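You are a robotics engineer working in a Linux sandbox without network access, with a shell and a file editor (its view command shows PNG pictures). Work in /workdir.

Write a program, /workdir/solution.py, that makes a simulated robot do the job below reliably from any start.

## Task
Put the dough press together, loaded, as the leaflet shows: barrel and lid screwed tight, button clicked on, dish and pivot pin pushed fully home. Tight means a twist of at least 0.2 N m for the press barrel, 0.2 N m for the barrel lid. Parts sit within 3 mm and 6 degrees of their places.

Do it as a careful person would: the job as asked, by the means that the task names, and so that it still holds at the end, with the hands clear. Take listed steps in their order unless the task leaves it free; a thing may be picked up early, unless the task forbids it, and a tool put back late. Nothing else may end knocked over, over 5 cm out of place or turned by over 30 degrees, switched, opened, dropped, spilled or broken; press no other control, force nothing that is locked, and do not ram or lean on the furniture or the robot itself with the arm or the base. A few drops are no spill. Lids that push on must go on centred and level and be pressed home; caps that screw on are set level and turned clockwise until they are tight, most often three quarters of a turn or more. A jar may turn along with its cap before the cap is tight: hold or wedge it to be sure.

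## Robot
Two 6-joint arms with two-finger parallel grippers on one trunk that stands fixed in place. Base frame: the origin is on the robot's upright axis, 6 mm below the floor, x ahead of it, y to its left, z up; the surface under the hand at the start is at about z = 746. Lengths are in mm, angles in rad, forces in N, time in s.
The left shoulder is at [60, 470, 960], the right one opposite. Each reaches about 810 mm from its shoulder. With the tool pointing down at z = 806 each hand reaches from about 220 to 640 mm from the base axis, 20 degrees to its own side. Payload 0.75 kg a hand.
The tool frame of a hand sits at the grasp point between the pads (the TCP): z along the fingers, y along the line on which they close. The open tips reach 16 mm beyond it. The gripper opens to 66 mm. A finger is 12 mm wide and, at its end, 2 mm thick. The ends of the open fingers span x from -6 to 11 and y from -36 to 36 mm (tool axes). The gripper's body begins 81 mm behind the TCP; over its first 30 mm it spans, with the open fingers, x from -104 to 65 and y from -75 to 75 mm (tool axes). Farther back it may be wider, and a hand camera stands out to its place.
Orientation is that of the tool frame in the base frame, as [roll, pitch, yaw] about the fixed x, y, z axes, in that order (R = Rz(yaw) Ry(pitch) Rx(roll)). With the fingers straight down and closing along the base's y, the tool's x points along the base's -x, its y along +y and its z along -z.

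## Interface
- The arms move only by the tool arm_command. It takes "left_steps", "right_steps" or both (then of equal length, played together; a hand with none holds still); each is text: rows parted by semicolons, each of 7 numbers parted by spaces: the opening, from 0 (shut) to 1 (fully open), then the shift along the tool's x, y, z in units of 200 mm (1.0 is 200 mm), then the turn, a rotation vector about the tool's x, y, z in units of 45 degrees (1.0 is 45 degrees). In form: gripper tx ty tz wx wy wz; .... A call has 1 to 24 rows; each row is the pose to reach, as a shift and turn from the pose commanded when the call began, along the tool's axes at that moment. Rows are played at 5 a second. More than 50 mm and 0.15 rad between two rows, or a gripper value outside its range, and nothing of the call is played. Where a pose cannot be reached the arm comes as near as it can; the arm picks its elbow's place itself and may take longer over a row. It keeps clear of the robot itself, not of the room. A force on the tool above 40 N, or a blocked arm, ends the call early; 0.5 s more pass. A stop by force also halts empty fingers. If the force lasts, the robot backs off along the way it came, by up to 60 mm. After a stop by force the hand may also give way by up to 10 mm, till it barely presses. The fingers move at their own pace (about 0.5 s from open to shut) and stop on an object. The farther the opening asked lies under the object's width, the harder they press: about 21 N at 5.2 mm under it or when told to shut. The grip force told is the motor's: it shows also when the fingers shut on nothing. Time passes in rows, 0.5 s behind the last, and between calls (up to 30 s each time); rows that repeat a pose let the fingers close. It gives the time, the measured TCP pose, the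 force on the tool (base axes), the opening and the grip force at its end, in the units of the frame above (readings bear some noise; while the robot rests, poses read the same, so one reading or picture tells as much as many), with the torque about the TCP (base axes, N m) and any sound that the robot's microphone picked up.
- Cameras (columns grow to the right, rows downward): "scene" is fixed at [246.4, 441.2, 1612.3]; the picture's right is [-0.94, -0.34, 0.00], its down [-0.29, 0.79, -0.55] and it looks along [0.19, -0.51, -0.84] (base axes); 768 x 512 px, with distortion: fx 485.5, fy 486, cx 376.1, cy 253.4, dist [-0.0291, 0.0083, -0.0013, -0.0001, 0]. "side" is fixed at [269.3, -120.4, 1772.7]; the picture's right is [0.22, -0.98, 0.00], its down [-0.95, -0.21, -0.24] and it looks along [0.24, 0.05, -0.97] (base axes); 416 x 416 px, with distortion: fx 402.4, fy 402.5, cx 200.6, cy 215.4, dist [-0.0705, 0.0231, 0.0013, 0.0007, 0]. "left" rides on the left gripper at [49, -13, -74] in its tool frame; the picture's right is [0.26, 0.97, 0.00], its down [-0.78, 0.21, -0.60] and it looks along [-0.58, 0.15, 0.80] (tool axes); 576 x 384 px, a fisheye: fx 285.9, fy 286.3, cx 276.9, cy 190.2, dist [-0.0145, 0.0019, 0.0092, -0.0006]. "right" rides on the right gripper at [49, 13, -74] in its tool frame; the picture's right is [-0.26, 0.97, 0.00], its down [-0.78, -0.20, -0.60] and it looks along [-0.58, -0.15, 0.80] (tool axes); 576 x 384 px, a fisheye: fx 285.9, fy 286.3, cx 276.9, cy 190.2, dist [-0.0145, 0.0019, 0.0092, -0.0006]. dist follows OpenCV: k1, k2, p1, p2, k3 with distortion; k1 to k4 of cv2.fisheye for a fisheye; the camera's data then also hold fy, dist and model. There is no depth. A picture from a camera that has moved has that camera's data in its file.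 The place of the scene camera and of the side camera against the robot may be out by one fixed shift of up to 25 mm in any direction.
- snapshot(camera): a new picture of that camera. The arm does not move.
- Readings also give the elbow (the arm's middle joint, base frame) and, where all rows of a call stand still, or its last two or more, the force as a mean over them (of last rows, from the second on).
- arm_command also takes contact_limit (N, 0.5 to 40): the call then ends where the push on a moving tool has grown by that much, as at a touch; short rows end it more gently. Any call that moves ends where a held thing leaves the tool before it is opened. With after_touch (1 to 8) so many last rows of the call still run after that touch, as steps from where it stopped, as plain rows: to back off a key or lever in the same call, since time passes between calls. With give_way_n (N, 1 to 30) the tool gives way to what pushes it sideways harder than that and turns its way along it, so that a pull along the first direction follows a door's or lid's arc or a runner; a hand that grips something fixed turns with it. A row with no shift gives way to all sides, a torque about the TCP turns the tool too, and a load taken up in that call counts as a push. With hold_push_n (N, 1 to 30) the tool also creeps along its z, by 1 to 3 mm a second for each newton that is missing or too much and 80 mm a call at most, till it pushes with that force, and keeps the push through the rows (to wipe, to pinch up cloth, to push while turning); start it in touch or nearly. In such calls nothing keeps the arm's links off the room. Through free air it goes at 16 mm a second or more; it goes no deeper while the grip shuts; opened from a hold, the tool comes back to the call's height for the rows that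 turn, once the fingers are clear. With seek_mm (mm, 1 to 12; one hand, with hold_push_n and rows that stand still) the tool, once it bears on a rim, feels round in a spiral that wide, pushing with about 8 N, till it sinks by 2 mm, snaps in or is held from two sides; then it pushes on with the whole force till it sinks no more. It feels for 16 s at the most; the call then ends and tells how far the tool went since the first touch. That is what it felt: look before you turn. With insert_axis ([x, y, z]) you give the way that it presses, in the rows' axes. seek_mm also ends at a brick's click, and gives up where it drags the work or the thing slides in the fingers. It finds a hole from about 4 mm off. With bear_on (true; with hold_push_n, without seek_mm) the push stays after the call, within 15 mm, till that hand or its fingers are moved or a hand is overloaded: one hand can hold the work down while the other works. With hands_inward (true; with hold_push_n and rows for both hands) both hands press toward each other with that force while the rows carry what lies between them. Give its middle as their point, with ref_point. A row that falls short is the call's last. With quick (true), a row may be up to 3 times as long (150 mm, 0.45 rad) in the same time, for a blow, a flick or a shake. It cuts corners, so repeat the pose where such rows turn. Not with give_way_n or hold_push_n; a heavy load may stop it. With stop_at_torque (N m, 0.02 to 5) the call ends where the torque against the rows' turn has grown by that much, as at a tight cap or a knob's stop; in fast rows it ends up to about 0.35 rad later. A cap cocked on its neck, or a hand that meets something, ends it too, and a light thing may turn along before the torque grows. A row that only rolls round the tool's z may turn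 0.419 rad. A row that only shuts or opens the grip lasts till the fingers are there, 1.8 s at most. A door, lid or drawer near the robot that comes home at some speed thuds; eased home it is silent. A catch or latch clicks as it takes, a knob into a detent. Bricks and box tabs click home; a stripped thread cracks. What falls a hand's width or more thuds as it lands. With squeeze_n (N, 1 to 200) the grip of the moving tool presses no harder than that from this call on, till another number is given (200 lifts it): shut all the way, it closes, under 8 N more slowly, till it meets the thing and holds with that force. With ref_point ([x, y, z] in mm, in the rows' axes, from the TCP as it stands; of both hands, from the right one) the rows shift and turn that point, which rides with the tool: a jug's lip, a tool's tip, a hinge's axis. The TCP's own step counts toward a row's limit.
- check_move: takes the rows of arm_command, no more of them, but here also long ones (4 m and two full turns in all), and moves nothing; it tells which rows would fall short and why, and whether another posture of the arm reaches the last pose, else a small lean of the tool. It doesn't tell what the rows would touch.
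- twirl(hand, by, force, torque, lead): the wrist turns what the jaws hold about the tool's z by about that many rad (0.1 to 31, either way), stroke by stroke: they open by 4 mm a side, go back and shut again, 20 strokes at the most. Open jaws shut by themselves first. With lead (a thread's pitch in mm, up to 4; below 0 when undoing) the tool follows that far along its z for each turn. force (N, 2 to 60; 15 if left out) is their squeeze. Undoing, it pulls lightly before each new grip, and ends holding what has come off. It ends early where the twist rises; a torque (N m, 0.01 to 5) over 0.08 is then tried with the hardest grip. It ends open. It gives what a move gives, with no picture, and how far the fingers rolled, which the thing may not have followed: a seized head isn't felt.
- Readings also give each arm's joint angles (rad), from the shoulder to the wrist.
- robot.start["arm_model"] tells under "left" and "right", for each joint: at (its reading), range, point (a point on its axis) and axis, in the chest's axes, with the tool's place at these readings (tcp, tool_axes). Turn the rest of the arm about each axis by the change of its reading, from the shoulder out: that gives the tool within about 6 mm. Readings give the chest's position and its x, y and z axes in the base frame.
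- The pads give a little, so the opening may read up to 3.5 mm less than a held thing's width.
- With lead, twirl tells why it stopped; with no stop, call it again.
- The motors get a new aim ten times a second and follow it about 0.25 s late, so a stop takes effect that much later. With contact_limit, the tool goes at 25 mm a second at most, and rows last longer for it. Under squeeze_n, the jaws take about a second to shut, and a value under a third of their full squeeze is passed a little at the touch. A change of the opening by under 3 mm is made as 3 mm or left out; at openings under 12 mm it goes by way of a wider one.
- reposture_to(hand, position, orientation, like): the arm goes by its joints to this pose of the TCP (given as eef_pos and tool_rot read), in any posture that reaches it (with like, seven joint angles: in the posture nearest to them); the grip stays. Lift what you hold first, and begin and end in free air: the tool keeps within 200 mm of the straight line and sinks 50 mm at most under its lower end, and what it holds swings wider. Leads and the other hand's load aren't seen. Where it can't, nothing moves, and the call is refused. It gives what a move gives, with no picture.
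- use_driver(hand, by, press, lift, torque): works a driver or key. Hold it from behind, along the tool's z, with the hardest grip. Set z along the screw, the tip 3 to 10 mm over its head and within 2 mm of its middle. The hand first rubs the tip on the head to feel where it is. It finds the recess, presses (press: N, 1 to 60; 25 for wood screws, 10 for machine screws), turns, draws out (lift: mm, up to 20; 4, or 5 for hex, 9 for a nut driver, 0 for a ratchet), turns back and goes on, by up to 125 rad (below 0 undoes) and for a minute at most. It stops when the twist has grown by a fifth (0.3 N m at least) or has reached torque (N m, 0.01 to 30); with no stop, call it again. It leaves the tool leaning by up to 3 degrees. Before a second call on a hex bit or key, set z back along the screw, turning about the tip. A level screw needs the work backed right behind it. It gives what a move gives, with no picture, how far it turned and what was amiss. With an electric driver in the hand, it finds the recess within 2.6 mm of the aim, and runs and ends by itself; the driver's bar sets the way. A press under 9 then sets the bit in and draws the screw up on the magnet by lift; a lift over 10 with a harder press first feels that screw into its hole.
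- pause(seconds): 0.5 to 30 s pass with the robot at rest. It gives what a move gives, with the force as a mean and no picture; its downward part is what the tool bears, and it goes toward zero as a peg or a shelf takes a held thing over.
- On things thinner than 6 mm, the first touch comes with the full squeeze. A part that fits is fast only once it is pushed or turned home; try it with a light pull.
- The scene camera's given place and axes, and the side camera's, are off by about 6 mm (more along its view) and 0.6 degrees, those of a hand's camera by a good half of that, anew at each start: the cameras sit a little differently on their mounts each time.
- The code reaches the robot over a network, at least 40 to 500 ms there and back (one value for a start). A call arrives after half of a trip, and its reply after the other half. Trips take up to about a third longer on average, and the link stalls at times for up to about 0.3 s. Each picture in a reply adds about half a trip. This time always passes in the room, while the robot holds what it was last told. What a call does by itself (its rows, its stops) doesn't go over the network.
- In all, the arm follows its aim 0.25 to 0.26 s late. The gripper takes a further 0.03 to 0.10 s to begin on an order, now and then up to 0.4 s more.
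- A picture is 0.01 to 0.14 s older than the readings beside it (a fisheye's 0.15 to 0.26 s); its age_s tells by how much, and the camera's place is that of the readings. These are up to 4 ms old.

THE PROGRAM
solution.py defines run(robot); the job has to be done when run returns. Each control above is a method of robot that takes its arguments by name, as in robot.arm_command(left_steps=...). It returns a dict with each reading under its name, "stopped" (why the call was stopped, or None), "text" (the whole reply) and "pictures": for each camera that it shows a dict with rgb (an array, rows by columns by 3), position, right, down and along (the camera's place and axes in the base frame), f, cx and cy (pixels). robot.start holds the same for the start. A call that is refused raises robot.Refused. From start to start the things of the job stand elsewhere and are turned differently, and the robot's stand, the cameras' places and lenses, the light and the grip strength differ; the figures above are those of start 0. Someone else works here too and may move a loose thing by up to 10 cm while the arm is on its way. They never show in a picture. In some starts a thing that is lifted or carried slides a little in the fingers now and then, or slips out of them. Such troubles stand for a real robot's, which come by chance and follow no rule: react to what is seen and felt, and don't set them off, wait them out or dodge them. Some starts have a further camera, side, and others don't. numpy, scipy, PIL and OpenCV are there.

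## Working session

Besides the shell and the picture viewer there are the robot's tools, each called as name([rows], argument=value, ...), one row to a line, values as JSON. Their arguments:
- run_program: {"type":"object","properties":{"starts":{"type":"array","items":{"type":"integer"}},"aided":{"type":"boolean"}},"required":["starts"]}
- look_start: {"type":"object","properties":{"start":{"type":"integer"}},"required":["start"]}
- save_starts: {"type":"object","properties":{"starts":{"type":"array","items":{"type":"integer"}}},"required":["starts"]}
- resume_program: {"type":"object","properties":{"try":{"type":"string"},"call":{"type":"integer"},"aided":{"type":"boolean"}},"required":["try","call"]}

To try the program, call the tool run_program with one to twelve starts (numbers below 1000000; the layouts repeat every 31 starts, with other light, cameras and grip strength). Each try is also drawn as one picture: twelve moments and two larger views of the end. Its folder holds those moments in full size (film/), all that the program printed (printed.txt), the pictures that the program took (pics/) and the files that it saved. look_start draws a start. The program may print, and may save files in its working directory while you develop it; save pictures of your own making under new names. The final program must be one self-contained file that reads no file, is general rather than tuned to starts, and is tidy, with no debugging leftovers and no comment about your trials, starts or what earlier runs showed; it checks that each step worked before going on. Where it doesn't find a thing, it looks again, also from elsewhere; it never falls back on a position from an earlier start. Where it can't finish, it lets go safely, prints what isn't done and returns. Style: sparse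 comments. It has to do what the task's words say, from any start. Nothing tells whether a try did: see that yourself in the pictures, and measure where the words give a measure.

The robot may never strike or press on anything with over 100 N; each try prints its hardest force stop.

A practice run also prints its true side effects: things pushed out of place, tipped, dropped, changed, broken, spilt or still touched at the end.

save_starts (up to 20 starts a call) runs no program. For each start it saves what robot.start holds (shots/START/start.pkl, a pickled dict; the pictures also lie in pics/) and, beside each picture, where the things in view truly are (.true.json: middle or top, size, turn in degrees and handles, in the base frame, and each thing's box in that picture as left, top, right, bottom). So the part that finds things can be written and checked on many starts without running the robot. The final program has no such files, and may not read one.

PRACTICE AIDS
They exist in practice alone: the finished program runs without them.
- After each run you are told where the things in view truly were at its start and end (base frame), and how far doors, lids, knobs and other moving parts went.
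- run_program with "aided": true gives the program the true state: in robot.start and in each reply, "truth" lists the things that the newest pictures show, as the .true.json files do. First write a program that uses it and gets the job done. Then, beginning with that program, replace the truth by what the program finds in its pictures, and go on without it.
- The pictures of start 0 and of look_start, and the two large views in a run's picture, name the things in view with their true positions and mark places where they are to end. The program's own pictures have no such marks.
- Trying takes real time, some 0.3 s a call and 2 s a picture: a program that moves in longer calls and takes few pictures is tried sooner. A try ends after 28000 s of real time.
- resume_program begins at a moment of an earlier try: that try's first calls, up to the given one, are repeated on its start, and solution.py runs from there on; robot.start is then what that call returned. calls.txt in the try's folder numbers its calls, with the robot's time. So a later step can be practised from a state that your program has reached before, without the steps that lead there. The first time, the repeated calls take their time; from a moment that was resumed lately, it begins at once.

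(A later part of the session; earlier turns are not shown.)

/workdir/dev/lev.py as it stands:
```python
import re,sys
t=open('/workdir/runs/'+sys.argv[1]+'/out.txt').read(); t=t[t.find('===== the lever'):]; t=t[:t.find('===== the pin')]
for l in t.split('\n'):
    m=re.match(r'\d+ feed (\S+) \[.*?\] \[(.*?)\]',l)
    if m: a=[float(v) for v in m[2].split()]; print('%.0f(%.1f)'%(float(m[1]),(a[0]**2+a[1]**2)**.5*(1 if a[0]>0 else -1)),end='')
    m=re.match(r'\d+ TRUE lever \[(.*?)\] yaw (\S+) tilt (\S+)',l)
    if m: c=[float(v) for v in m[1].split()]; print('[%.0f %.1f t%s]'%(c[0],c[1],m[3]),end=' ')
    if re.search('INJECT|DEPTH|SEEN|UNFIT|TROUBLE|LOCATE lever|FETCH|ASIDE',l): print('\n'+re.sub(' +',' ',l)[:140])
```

```bash
cd /workdir && python3 dev/lev.py 066_start111 | grep .
```

```text
499 ASIDE lever right -> [295. -30. 742.23] cost 1.88
514 FETCH lever left tilt -0.00 cost 0.28 seat 0.05 0.05
[-41 -0.8 t1] 
530 INJECT -1.80
22(-0.0)[-38 -2.2 t0] 22(-0.0)[-38 -2.2 t0] 22(1.4)[-38 -0.7 t0] 22(-1.4)[-38 -3.6 t1] 17(2.7)[-33 0.1 t2] 12(2.7)[-29 0.3 t2] 8(2.7)[-24 0.4 t2] 3(2.7)[-19 0.6 t2] 
547 DEPTH lever 2.82 0.92
[-39 -0.8 t1] 
555 INJECT 2.50
20(-0.0)[-36 1.5 t2] 16(-0.0)[-32 2.3 t1] 13(-0.0)[-29 1.7 t2] 9(-0.0)[-24 1.9 t2] 6(-0.0)[-22 2.0 t1] 2(-0.0)[-17 2.1 t1] 
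564 DEPTH lever 1.68 0.89
[-40 -0.1 t1] 
572 INJECT -3
22(-0.0)[-38 -3.6 t1] 22(-0.0)[-38 -3.6 t1] 21(1.4)[-38 -2.2 t1] 21(-1.4)[-38 -5.0 t1] 21(2.7)[-37 -0.0 t3] 20(-2.7)[-37 -5.7 t3] 19(0.5)[-37 -2.8 t7] 13(-0.7)[-30 -4.0 t10] 7(-0.7)[-24 -3.8 t10] 2(-0.7)[-19 -3.6 t10] 
597 DEPTH lever 2.06 0.91
[-14 -2.0 t12] [-11 -1.2 t13] [-9 -0.4 t14] [-7 -0.4 t14] [-5 -1.0 t14] [-2 -0.9 t15] [-1 -0.9 t17] [-2 -0.2 t17] [-2 -0.9 t17] [-5 0.4 t12] 
614 SEEN lever [ 2.33 -0.4 -0.82] [ 0.02 -11.56 0.73] 0.65
[-5 0.4 t12] 
614 UNFIT [-12.17 -0.33 192.69] [ 0.02 -11.56 0.73]
614 TROUBLE Trouble('the lever is not in its place') lay_lever_in>unfit
649 LOCATE lever [426.56 93.92] merit 0.56 score 0.81 others []
649 FETCH lever left tilt -0.00 cost 0.15 seat 0.05 0.05
40(-0.0)[-5 1.1 t12] 32(-0.0)[-5 1.1 t12] 25(-0.0)[-5 1.1 t12] 19(-0.0)[-5 1.1 t12] [-40 -0.1 t1] 22(-0.0)[-37 -0.0 t0] 22(-0.0)[-38 0.7 t1] 22(1.4)[-38 2.1 t1] 21(-1.4)[-37 -0.0 t5] 20(2.7)[-37 2.8 t9] 14(-2.7)[-31 -2.6 t11] 9(-2.7)[-26 -2.4 t11] 4(-2.7)[-20 -2.2 t11] 
685 DEPTH lever 2.97 0.91
[-14 0.1 t12] [-12 0.9 t12] [-10 0.9 t12] [-9 1.0 t12] [-6 1.1 t12] [-5 1.1 t12] [-2 1.2 t13] [-2 1.2 t12] [-3 1.2 t12] [-3 1.2 t12] 
704 SEEN lever [ 3.58 -0.21 -1.26] [ -0.06 -12.16 0.97] 0.61
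[-3 1.2 t12] 
704 UNFIT [-10.92 -0.14 192.25] [ -0.06 -12.16 0.97]
704 TROUBLE Trouble('the lever is not in its place') lay_lever_in>unfit
739 LOCATE lever [427.01 95.44] merit 0.63 score 0.89 others []
739 FETCH lever left tilt -0.00 cost 0.15 seat 0.05 0.05
38(-0.0)[-2 1.9 t12] 31(-0.0)[-2 1.9 t12] 25(-0.0)[-3 1.2 t12] [-40 -0.1 t1] 20(-0.0)[-36 0.7 t1] 17(-0.0)[-33 0.1 t1] 14(-0.0)[-30 0.2 t1] 10(-0.0)[-26 -0.3 t0] 7(-0.0)[-24 -0.2 t1] 5(-0.0)[-21 -0.1 t0] 2(-0.0)[-18 -0.0 t0] 
765 DEPTH lever 2.18 0.92
[-14 0.8 t0] [-15 0.1 t2] [-15 0.1 t3] [-15 0.1 t1] 
775 SEEN lever [ 0.93 -0.17 -1.83] [-0.03 -1.14 0.22] 0.95
[-15 0.1 t1] 
```

```bash
cd /workdir && awk '($1>=530 && $1<=545)||($1>=572 && $1<=594)||($1>=650 && $1<=682)' runs/066_start111/out.txt | grep -a -E "glide|feed|held|TRUE lever" | sed -E 's/ +/ /g; s/glide left \[[^]]*\] miss//; s/ w .*//' | cut -c1-120 | grep -a -v "^65[1-9]" | paste - - | cut -c1-240
```

```text
530  [-0.74 0.18 0.62] [ 0.15 -0.06 -0.04] F [-7.1 7.7 -3.1] [ 0.08 0.1 -0.03]	530 TRUE lever [-40.6 -0.8 200. ] yaw -1 tilt 1 [185. 215.]
531  [ 0.59 -0.22 -0.92] [ 0.03 0.06 -0. ] F [ 9.7 -9.8 -0.7] [ 0.19 0.11 -0.03]	532  [-0.6 -0.38 -0.24] [-0.01 -0.07 0.01] F [-7.7 8.7 -4. ] [-0.25 -0.11 0.03]
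533  [-1.43 0.5 0.16] [ 0.15 0.09 -0.04] F [-10.1 10.4 -3.2] [-0.22 -0.12 0.02]	533 feed 21.87 [-0.57 -0.51 -0.09] [0. 0. 0.]
533 TRUE lever [-37.7 -2.2 200. ] yaw -1 tilt 0 [185. 215.]	534  [-2.5 1.95 0.67] [0.55 0.5 0.04] F [-15.1 14.9 -1.7] [-0.19 -0.17 -0.03]
534 feed 21.58 [-0.37 -0.33 -0.38] [0. 0. 0.]	534 TRUE lever [-37.7 -2.2 201. ] yaw -1 tilt 0 [187. 215.]
535  [-0.47 -1. 0.06] [ 0.11 0.15 -0.11] F [ 9.4 -10.8 -1.1] [0.09 0.19 0.06]	536  [-0.06 -0.71 -0.67] [-0.01 0.1 -0.21] F [-7.9 7.8 -3.8] [-0.2 -0.15 0.01]
537  [-2.78 2.97 0.35] [ 0.59 0.63 -0.3 ] F [-14.4 15.7 -1.6] [-0.25 -0.1 -0.04]	537 feed 21.80 [ 0.87 0.79 -0.65] [ 1.04 0.94 -0. ]
537 TRUE lever [-37.8 -0.7 201. ] yaw -1 tilt 0 [186. 215.]	538  [ 0.46 0.12 -0.33] [0.03 0.14 0.06] F [10. -9.5 -1.5] [ 0.16 0.13 -0.04]
539  [-0.14 0.33 0.35] [0.14 0.03 0.06] F [-7.6 8.4 -3.5] [-0.2 -0.09 0.01]	540  [-2.97 2.99 0.26] [0.71 0.66 0.1 ] F [-15.5 16.7 -0.7] [-0.22 -0.12 0. ]
540 feed 21.52 [-0.77 -0.69 -0.49] [-1.04 -0.94 0. ]	540 TRUE lever [-37.7 -3.6 201. ] yaw -1 tilt 1 [185. 217.]
541  [-0.72 -0.27 0.08] [0.07 0.02 0.06] F [ 9.7 -10.3 -2.3] [0.19 0.12 0.01]	542  [-0.69 -0.39 0.05] [-0.01 -0.06 0.07] F [-8. 8.4 -3.5] [-0.2 -0.08 -0.02]
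543  [-0.64 -0.14 -0.28] [-0.01 0.11 -0.31] F [-7.7 7.8 -3.8] [-0.16 -0.19 0.05]	543 feed 16.91 [1.4 1.27 0.54] [ 2.01 1.81 -0. ]
543 TRUE lever [-32.9 0.1 200. ] yaw -1 tilt 2 [182. 218.]	544  [-0.52 -0.02 -0.2 ] [-0.05 0.14 -0.3 ] F [-6.3 7. -2.6] [-0.17 -0.1 -0.01]
544 feed 12.30 [1.53 1.38 0.63] [ 2.01 1.81 -0. ]	544 TRUE lever [-28.6 0.3 200. ] yaw -1 tilt 2 [182. 218.]
545  [-0.69 0.59 -0.21] [-0.01 0.1 -0.28] F [-8.5 8.9 -4.1] [-0.19 -0.11 -0.03]	545 feed 8.26 [1.76 1.59 0.62] [ 2.01 1.81 -0. ]
545 TRUE lever [-24.4 0.4 200. ] yaw -1 tilt 2 [182. 218.]	572  [ 0.35 0.09 -0.04] [-0.03 0.2 0.26] F [-7.6 8.8 -2.6] [-0.12 -0.04 -0.01]
572 TRUE lever [-39.9 -0.1 200. ] yaw -1 tilt 1 [184. 216.]	573  [ 0.24 0.1 -0.63] [0.29 0.11 0.24] F [10.2 -8.7 -1.4] [ 0.07 0.18 -0.03]
574  [0.13 0.04 0.43] [-0.19 -0.22 0.25] F [-8.9 8.7 -4. ] [-0.14 -0.12 0.01]	575  [-1.05 0.89 0.63] [-0.03 0.11 -0.02] F [-10.6 11.7 -2.9] [-0.12 -0.25 0.03]
575 feed 21.66 [-0.18 -0.16 0.55] [0. 0. 0.]	575 TRUE lever [-37.7 -3.6 200. ] yaw -1 tilt 1 [184. 217.]
576  [-2.43 2.34 0.94] [ 0.21 0.36 -0.01] F [-13.3 13.4 -1.9] [-0.16 -0.2 -0.01]	576 feed 21.52 [-0.21 -0.19 0.38] [0. 0. 0.]
576 TRUE lever [-37.7 -3.6 201. ] yaw -1 tilt 1 [185. 217.]	577  [-0.8 -0.93 -0.61] [ 0.01 -0. -0.05] F [ 9.1 -9.4 -0.9] [0.12 0.2 0.05]
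578  [-0.37 -0.25 0.26] [-0.07 -0.08 -0.15] F [-8.1 8.3 -4.2] [-0.18 -0.11 -0.02]	579  [-2.6 2.73 0.88] [ 0.49 0.49 -0.18] F [-15. 15.9 -1.5] [-0.2 -0.07 0. ]
579 feed 21.39 [ 0.9 0.81 -0.32] [ 1.04 0.94 -0. ]	579 TRUE lever [-37.7 -2.2 201. ] yaw -1 tilt 1 [185. 216.]
580  [ 0.63 -0.24 -0.61] [ 0.01 -0.01 0.18] F [10.1 -9.8 -1.2] [ 0.13 0.08 -0.02]	581  [-0.01 -0.8 0.23] [ 0.05 -0.05 0.22] F [-6.9 8.1 -4.2] [-0.18 -0.08 0. ]
582  [-3.45 2.75 1.28] [0.57 0.55 0.28] F [-15.5 16.1 -1.1] [-0.23 -0.1 0. ]	582 feed 21.44 [-1.08 -0.97 0.14] [-1.04 -0.94 0. ]
582 TRUE lever [-37.6 -5. 201. ] yaw -1 tilt 1 [186. 217.]	583  [-0.14 -0.63 -1.23] [-0.07 -0.08 0.23] F [ 9.2 -9.4 -1.7] [0.13 0.15 0.02]
584  [-0.5 -0.26 0.15] [-0.15 -0.17 0.13] F [-8.4 7.8 -3.6] [-0.17 -0.07 0.01]	585  [-2.94 3.17 1.41] [0.57 0.48 0.03] F [-15.6 16.5 -2.2] [-0.19 -0.14 -0.01]
585 feed 20.94 [2.23 2.01 0.26] [ 2.01 1.81 -0. ]	585 TRUE lever [-37.1 -0. 200. ] yaw -1 tilt 3 [182. 219.]
586  [ 0.2 0.37 -0.77] [-0.07 -0.09 -0.06] F [ 10.8 -10.1 -1. ] [0.14 0.13 0.01]	587  [ 0.14 -0.35 -0.51] [-0.11 0.11 -0.03] F [-6. 8.4 -3.9] [-0.09 -0.19 0. ]
588  [-2.98 3.32 1.11] [0.53 0.76 0.01] F [-15.6 17. -2. ] [-0.17 -0.19 -0.02]	588 feed 20.22 [-1.93 -1.74 -0.43] [-2.01 -1.81 0. ]
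588 TRUE lever [-36.9 -5.7 200. ] yaw -1 tilt 3 [181. 220.]	589  [-0.82 0.2 0.27] [-0.11 0.12 -0.05] F [ 8.8 -9.5 -0.9] [0.15 0.12 0.03]
590  [-0.67 -0.01 -0.49] [-0.08 0.16 -0.16] F [-8.1 8.1 -4.4] [-0.19 -0.13 0.01]	591  [-2.83 3.16 -0.24] [ 0.53 0.69 -0.11] F [-14.8 16.1 -2.8] [-0.22 -0.14 0.02]
591 feed 19.26 [ 0.3 0.27 -1.46] [ 0.37 0.33 -0. ]	591 TRUE lever [-37. -2.8 198. ] yaw -1 tilt 7 [172. 224.]
592  [-0.1 -0.14 -0.21] [ 0.01 0.16 -0.27] F [ 9.3 -9.8 -1.2] [0.11 0.12 0. ]	593  [-0.07 -0.76 0.06] [-0.11 0.03 -0.14] F [-7.2 7.6 -3.9] [-0.16 -0.13 -0.03]
594  [-0.1 -0.68 0.33] [-0.11 0.03 -0.12] F [-8.4 9.8 -3.8] [-0.23 -0.08 -0.03]	594 feed 13.41 [-0.95 -0.86 1.28] [-0.52 -0.47 0. ]
594 TRUE lever [-29.9 -4. 199. ] yaw -1 tilt 10 [169. 229.]	660  [-0.32 1.07 1.16] [-0.14 -0.23 0.17] F [ 1.8 -1.7 -5.9] [-0.17 -0.1 -0.03]
661 held lever score 0.89 0.64 n 108 moved [-0.83 0.05 -1.81] [-0.17 0.23 -0.05]	663  [-0.24 -0.69 -0.33] [-0.23 -0.2 0.1 ] F [ 0.6 -0.7 0.4] [ 0.15 0.12 -0.01]
664 held lever score 0.87 0.58 n 106 moved [-0. 0.01 -0. ] [-0. 0. 0.]	665  [-0.26 -0.17 0.93] [-0.12 0.02 0.02] F [-6.8 7.9 -3.4] [-0.17 -0.1 0.03]
666 held lever score 0.87 0.58 n 105 moved [-0. -0. 0.] [-0. 0. 0.]	667  [-0.15 -0.42 0.78] [-0.06 -0.07 -0.22] F [-8.3 7.1 -4.1] [-0.21 -0.11 0.04]
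668  [-0.4 -0.25 -0.23] [-0.06 -0.07 -0.22] F [-6.9 7.5 -4.4] [-0.21 -0.11 0.04]	668 TRUE lever [-39.9 -0.1 199. ] yaw -1 tilt 1 [184. 213.]
669  [-1.01 0.88 1.14] [ 0.22 0.13 -0.14] F [-10.6 11. -2. ] [-0.19 -0.12 -0.07]	669 feed 21.86 [-0.25 -0.23 0.78] [0. 0. 0.]
669 TRUE lever [-37.1 -0. 200. ] yaw -1 tilt 0 [186. 215.]	670  [-2.01 2.41 0.65] [ 0.58 0.5 -0.19] F [-15.5 15.7 -1.3] [-0.23 -0.11 -0.07]
670 feed 21.54 [-0.08 -0.07 -0.44] [0. 0. 0.]	670 TRUE lever [-37.8 0.7 200. ] yaw -1 tilt 1 [185. 215.]
671  [ 0.46 0.24 -1.51] [-0.02 -0.19 0.16] F [ 9.2 -8.9 -1. ] [ 0.16 0.1 -0.01]	672  [0.76 0.45 0.48] [0.22 0.14 0.02] F [-7.6 7.6 -3.8] [-0.12 -0.18 0.02]
673  [-2.01 3.28 0.41] [0.9 0.91 0.05] F [-16. 14.5 -1. ] [-0.14 -0.23 -0.01]	673 feed 21.51 [ 1.67 1.54 -1.15] [ 1.03 0.95 -0. ]
673 TRUE lever [-37.9 2.1 200. ] yaw -1 tilt 1 [183. 216.]	674  [ 1.61 0.4 -0.69] [ 0.06 0.05 -0. ] F [ 9.9 -8.6 -1.3] [ 0.18 0.14 -0.02]
675  [0.7 0.92 0.88] [-0.02 -0.04 0.02] F [-7.8 8.3 -3.8] [-0.2 -0.13 0.04]	676  [-1.17 3.59 -0.79] [ 0.82 0.74 -0.06] F [-14.5 16.7 -2.5] [-0.22 -0.11 -0.03]
676 feed 20.65 [-0.28 -0.26 -1.41] [-1.03 -0.95 0. ]	676 TRUE lever [-37.1 -0. 198. ] yaw -1 tilt 5 [175. 221.]
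677  [ 1.16 -0.04 -0.63] [ 0.18 -0.06 -0.11] F [ 9. -9. -1.5] [ 0.13 0.1 -0.01]	678  [ 0.94 0.68 -0.26] [ 0.1 -0.15 -0.21] F [-7.8 7.9 -3.3] [-0.22 -0.08 0.03]
679  [-1.94 3.89 -1.73] [ 0.87 0.63 -0.12] F [-15.6 16.2 -3.4] [-0.19 -0.19 0. ]	679 feed 20.08 [ 1.97 1.82 -1.44] [ 1.99 1.83 -0. ]
679 TRUE lever [-37.2 2.8 198. ] yaw -1 tilt 9 [169. 226.]	680  [ 1.58 0.13 -0.95] [ 0.1 -0.16 -0.11] F [ 8.8 -9.5 -2.2] [ 0.14 0.12 -0.01]
681  [ 0.77 0.75 -0.05] [ 0.3 0.04 -0.08] F [-7.3 7.8 -4.1] [-0.15 -0.18 0.01]	682  [1.11 0.64 0.53] [ 0.32 0.03 -0.08] F [-8.5 8.9 -5. ] [-0.13 -0.2 -0.02]
682 feed 14.43 [-1.91 -1.76 2.67] [-1.99 -1.83 0. ]	682 TRUE lever [-31.4 -2.6 199. ] yaw 0 tilt 11 [167. 231.]
```

```bash
cd /workdir && ls && wc -l src/*.py
```

```text
dev
pics
runs
shots
solution.py
src
start0
tools
v
   115 src/a_math.py
   215 src/b_solids.py
    40 src/c_hand.py
   222 src/d_track.py
   198 src/e_arm.py
    55 src/f_calibration.py
    90 src/g_parts.py
   113 src/h_bench.py
   112 src/i_sight.py
   155 src/ia_survey.py
   247 src/j_handling.py
   402 src/k_steps.py
   194 src/l_stand.py
    86 src/m_run.py
    81 src/y_debug.py
  2325 total
```

```bash
cd /workdir && cat src/j_handling.py
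```

```text
# ---------------------------------------------------------------- picking up and setting down

HOVER = 45
MOST_LOAD = 13.5  # N m that a shoulder can still raise
HOLDERS = {DOUGH: SAUCER, PIN: CRADLE}
MOVABLE = (DISH, DIE, BARREL, PLUNGER, LID, BUTTON, LEVER)
FEELERS = [0 * UP, 0 * UP, *circle(5, 1.4)[[0, 2, 4, 1, 3]], *circle(7, 2.8)[[0, 3, 6, 2, 5, 1, 4]], 0 * UP, 0 * UP]
SIDESTEPS = (1.4, -1.4, 2.7, -2.7, .5, -.7)


def above(tools, height=HOVER):
    """Tool poses raised along their pads."""
    return moved(tools, unit(UP - tools[..., :3, 1] * tools[..., 2:3, 1]) * height)


def strain(arm, tools):
    """How awkward each tool pose is for the arm: more so near where it got stuck, infinitely at its limits."""
    q = arm.inverse(tools) - .01 * arm.errors[:6]
    within = ((q > [-2.9, -1.7, .52, -2.9, .28, -2.85]) & (q < [2.9, 1.205, 2.9, 2.9, 2.08, 2.85])).all(-1)
    within &= (tools[..., 2, 2] < -.4) & (abs(tools[..., 2, 1]) < .8)
    over = np.maximum(abs(q[..., 1:]) * [1, -1, 1, -1, 1] + [-1.1, .95, -.8, .6, -2.3], 0) ** 2 @ [150, 6, 1, 5, 2]
    leaning = np.arccos(np.minimum(-tools[..., 2, 2], 1)) ** 2 + 8 * tools[..., 2, 1] ** 2
    return np.where(within, leaning + over + .05 * abs(q[..., 5]) + 3 * arm.stuck_at(tools), np.inf)


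def blindness(bench, arm, tool, thing, grasp):
    """A cost that rises where the camera sees little of the press past the fingers."""
    near = [(finger_solids(thing.width), inv(arm.mount)), (thing.shape, inv(grasp @ arm.mount))]
    count = len(Outline(arm.picture, bench.press, inv(tool @ arm.mount) @ bench.stand, near).points)
    return (60 / count) ** 2 if count > 40 else 30 - count / 4


def best_tool(bench, arm, thing, grasp, poses, way=None):
    """The cost and the tool pose that suit the grasp best, for the thing in any of the poses; way holds offsets to pass."""
    tools, obstacles, best = np.array(poses) @ grasp, bench.poses([thing]), (np.inf, None)
    passed = np.array([tools, above(tools)]) if way is None else moved(tools, way[:, None])
    openings = [thing.opening, OPEN] if way is None else [thing.opening] * len(way)
    costs, touched = strain(arm, passed).max(0), [thing, HOLDERS.get(thing), *bench.fitted]
    tips = (tools[:, 2, :3] @ finger_points(thing.opening).T).min(1) + tools[:, 2, 3]
    costs[tips < place(poses[0], thing.points)[:, 2].min() - .8] = np.inf
    weight = thing.weight * all(grasp is not drag for drag in thing.drags)
    for i in np.argsort(costs):
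        if costs[i] >= best[0]:
            break
        on_table, postures = way is None and tools[i, 2, 3] < bench.table + 60, [arm.solve(tool) for tool in passed[:, i]]
        gap = min(bench.clearance(arm, q, opening, {**obstacles, thing: tool @ inv(grasp)}, touched, tips=on_table)
                  for q, tool, opening in zip(postures, passed[:, i], openings))
        if gap > 3:
            load = max(arm.loads(q)[1] + weight * arm.loads(q, AT_PADS)[1] for q in postures) if weight > 1 else 0
            cost = costs[i] + 2 * max(1 - gap / 16, 0) ** 2 + 3 * max(load + .9 - MOST_LOAD, 0) ** 2
            if way is not None and cost < best[0]:
                cost += blindness(bench, arm, moved(tools[i], way[:2].mean(0)), thing, grasp)
            if load < MOST_LOAD and cost < best[0]:
                best = cost, tools[i]
    return best


def grips(bench, thing, pose, grasps=None):
    """All ways to take the thing at the pose, as cost, arm, grasp and tool pose; the cheapest first."""
    found = []
    for arm, grasp in itertools.product(bench.arms, grasps or thing.grasps):
        cost, tool = best_tool(bench, arm, thing, grasp, pose @ thing.twins)
        if tool is not None:
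            found.append((cost, arm, grasp, tool))
    return sorted(found, key=first)


def take_hold(bench, thing, arm, grasp, tool):
    """Looks closely and grips; gives the tool pose."""
    arm.opening = OPEN
    bench.travel(arm, above(tool))
    for height in (HOVER - 6, HOVER - 12):
        planned = bench.loose[thing]
        fit = find_near(View(bench, arm), thing, planned, 6)
        if fit.score < .5:
            raise Trouble(f'the {thing.name} is not where it was')
        bench.loose[thing], change = fit.world, (fit.world - planned)[:3, 3]
        tool = moved(tool, change) if thing.spins_at(planned) else fit.world @ inv(planned) @ tool
        arm.opening = thing.opening
        arm.glide(above(tool, height), 4, .6)
        if norm(change) < 8:
            break
    arm.glide(above(tool, 8), 8, .6)
    arm.glide(tool, 4, .1)
    arm.grip(0, thing.squeeze)
    if not thing.fills(arm.width):
        raise Trouble(f'the grip missed the {thing.name}')
    arm.hold, arm.grasp = inv(grasp), grasp
    if thing is DIE:
        arm.hold = arm.hold @ rz(heading(inv(tool @ arm.hold) @ fit.world))
    return tool


def feed(arm, tool, way, tip, enough, inside=0, lead=6, push=0):
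    """Advances the held part till its tip is enough mm short of where the tool pose puts it, or rests nearer than inside.

    Where it catches sooner, it tries beside and a little harder. Tells whether it got there.
    """
    def offset():
        miss = place((arm.tool() - tool) @ arm.hold, tip)
        return -miss @ way, miss - (miss @ way) * way

    feelers, run_up = (np.outer(SIDESTEPS, np.cross(UP, way)), (9, 2)) if arm.held is LEVER else (place(swing(UP, way), FEELERS), [3])
    deepest, aside, trim, catches = offset()[0], np.zeros(3), np.zeros(3), []
    while deepest > enough:
        harder = min(1 + len(catches) / 8, 1.5)
        arm.glide(moved(tool, aside + trim - way * (max(deepest, enough + 1) - lead * harder)), 2, push=way * push * harder ** 2)
        short, beside = offset()
        note('feed', short, beside, aside); tell(arm.held)  #D
        if short > max(deepest - 1.5, enough):
            tries = sum(catch < short + 3 for catch in catches)
            if short < inside or tries >= len(feelers) or len(catches) > 25:
                return short < inside
            catches.append(min(deepest, short))
            trim = np.clip(trim + .6 * (aside - beside), -2.5, 2.5)
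            aside = feelers[tries]
            for back in run_up:
                arm.glide(moved(tool, aside + trim - way * (short + back)), 3)
        deepest = min(deepest, short)
    return True


def pick(bench, thing, arm, grasp, tool):
    """Lifts the thing; where it does not come up, it is put back and counts as heavier."""
    tool = take_hold(bench, thing, arm, grasp, tool)
    arm.held, arm.burden, pose = thing, thing.weight, bench.loose.pop(thing)
    try:
        free = pose[2, 3] < bench.table + 60 or feed(arm, above(tool), UP, thing.middle, HOVER - 20)
        if free and arm.glide(above(tool), 10, .5)[2] > -20:
            return View(bench, arm).find_held(.4)
    except Stopped:
        if not thing.fills(arm.width):
            raise
    bench.loose[thing], thing.weight = pose, thing.weight + .6
    arm.glide(tool)
    release(arm, thing.opening)
    raise Trouble(f'the {thing.name} cannot be lifted')


def release(arm, opening, way=None):
    """Eases off, opens and draws back."""
    arm.relax()
    arm.grip(min(OPEN, max(opening, arm.width + 8)))
    arm.held, tool = None, arm.tool()
    for share in (1, .8, .6, .3):
        arm.haven = above(tool, share * HOVER) if way is None else moved(tool, share * way)
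        if arm.solve(arm.haven) is not None:
            arm.glide(arm.haven, 10, .3)
            return


def carrying(arm, pose):
    """The tool pose that brings the held thing to the pose."""
    return pose @ rz(heading(arm.grasp @ arm.hold) if arm.held.twins is SPINS else 0) @ inv(arm.hold)


def set_down(bench, arm, pose):
    thing, tool = arm.held, carrying(arm, pose)
    bench.travel(arm, shift(z=HOVER) @ tool)
    arm.glide(shift(z=8) @ tool, 10, .6)
    for depth in (3, 6, 9):
        if arm.glide(shift(z=-depth) @ tool, 3)[2] > 1.5:
            break
    bench.loose[thing] = tool @ arm.hold
    release(arm, thing.opening)


def room_around(things, points):
    return np.min([footprint_gap(thing, pose, points).min(-1) for thing, pose in things], axis=0)


def free_spots(bench, thing, zones, towards):
    """Poses on the table in which the thing keeps clear of the others and of the zones; near and roomy ones first."""
    grid, spots = np.array(list(itertools.product(range(250, 620, 15), range(-330, 430, 15), [bench.table]))), []
    for pose in (SPINS[:1] if thing.spins_at(thing.rests[0]) else SPINS[::2]) @ thing.rests[0]:
        corners = place(pose, thing.points)
        points = grid[:, None] + corners[np.unique((corners[:, :2] / 12).round(), axis=0, return_index=True)[1]]
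        room = room_around([*bench.poses([thing]).items(), *zones], points)
        costs = norm(grid[:, :2] - towards, axis=1) + 5 * np.maximum(38 - room, 0)
        costs[(room < 14) | (PLATFORM.gap(points).min(1) < 12) | (bench.ground.gap(points).max(1) > 8)] = np.inf
        while costs.min() < np.inf:
            spots.append((costs.min(), moved(pose, grid[costs.argmin()])))
            costs[norm(grid - grid[costs.argmin()], axis=1) < 28] = np.inf
    return [pose for _, pose in sorted(spots, key=first)]


def find_spot(bench, thing, takes, zones, towards, onward=None):
    """Chooses a grip and a free spot from which the thing can be taken up once the stand is placed; onward prices that next grip."""
    def cheapest(bench, options, spot):
        best = np.inf, None, None
        for option in options:
            if option[0] < best[0]:
                cost, tool = best_tool(bench, option[1], thing, option[2], spot @ thing.twins)
                best = min(best, (cost + option[0], option, tool), key=first)
        return best

    plans, retakes = [], sorted(((onward(*grip) if onward else 0, *grip) for grip in itertools.product(bench.arms, thing.grasps)), key=first)
    future = bench.supposing(dict(zones).get(LANE, bench.stand))
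    for spot in free_spots(bench, thing, zones, towards)[:400]:
        later, _, _ = cheapest(future, retakes, spot)
        cost, take, goal = cheapest(bench, takes * int(later < np.inf), spot)
        if cost < np.inf:
            plans.append((cost + later + .15 * len(plans), take, goal @ inv(take[2])))
            if min(map(first, plans)) < 1.5 + .5 * len(plans):
                break
    if onward and not plans:
        return find_spot(bench, thing, takes, zones, towards)
    if not plans:
        raise Blocked(f'no place to move the {thing.name} to')
    note('ASIDE', thing.name, min(plans, key=first)[1][1].side, '->', min(plans, key=first)[2][:3, 3], 'cost', min(plans, key=first)[0])  #D
    return min(plans, key=first)[1:]


def set_aside(bench, thing, *wishes):
    takes = grips(bench, thing, bench.loose[thing])
    if not takes:
        raise Blocked(f'the {thing.name} is out of reach')
    (_, arm, grasp, tool), spot = find_spot(bench, thing, takes, *wishes)
    pick(bench, thing, arm, grasp, tool)
    set_down(bench, arm, spot)


def draw_nearer(bench, thing):
    """Slides a thing out from where it cannot be lifted, after clearing its way."""
    pose, plans = bench.loose[thing], []
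    takes = grips(bench, thing, pose, thing.drags)[:6]
    for step in np.concatenate([circle(12, length) for length in (35, 70, 110, 160)]) if takes else ():
        swept = place(pose, thing.points) + np.linspace(0, step, 8)[:, None]
        gaps = {other: footprint_gap(other, at, swept).min(1) for other, at in bench.poses([thing]).items()}
        near = [other for other, gap in gaps.items() if gap.min() < min(12, gap[0] - 1)]
        if all(other in MOVABLE and other in bench.loose for other in near) and bench.ground.gap(swept[-1]).max() < 8:
            cleared = bench.supposing(bench.stand, near)
            later = min([grip[0] for grip in grips(cleared, thing, moved(pose, step))] + [20 + step[0] / 10]) + 4 * len(near)
            for _, arm, grasp, tool in takes:
                cost = sum(best_tool(cleared, arm, thing, grasp, [moved(tool @ inv(grasp), step * share)])[0] for share in (0, .5, 1))
                plans.append((cost / 3 + later + (2 * abs(step @ tool[:3, 1]) + norm(step)) / 150, arm, grasp, tool, step, near))
    cost, arm, grasp, tool, step, near = min(plans, key=first, default=[np.inf] * 6)
    if cost == np.inf:
        raise Blocked(f'the {thing.name} is out of reach')
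    note('DRAW', thing.name, arm.side, step, 'cost', cost)  #D
    for other in near:
        zones = [(thing, moved(pose, step * share + margin)) for share in (0, .5, 1) for margin in circle(4, 20)]
        set_aside(bench, other, zones + [(LANE, bench.stand)], bench.loose[other][:2, 3])
    tool = take_hold(bench, thing, arm, grasp, tool)
    miss = arm.glide(moved(tool, step + UP), 6)
    bench.loose[thing] = moved(bench.loose[thing], step + miss * [1, 1, 0])
    release(arm, thing.opening)
```

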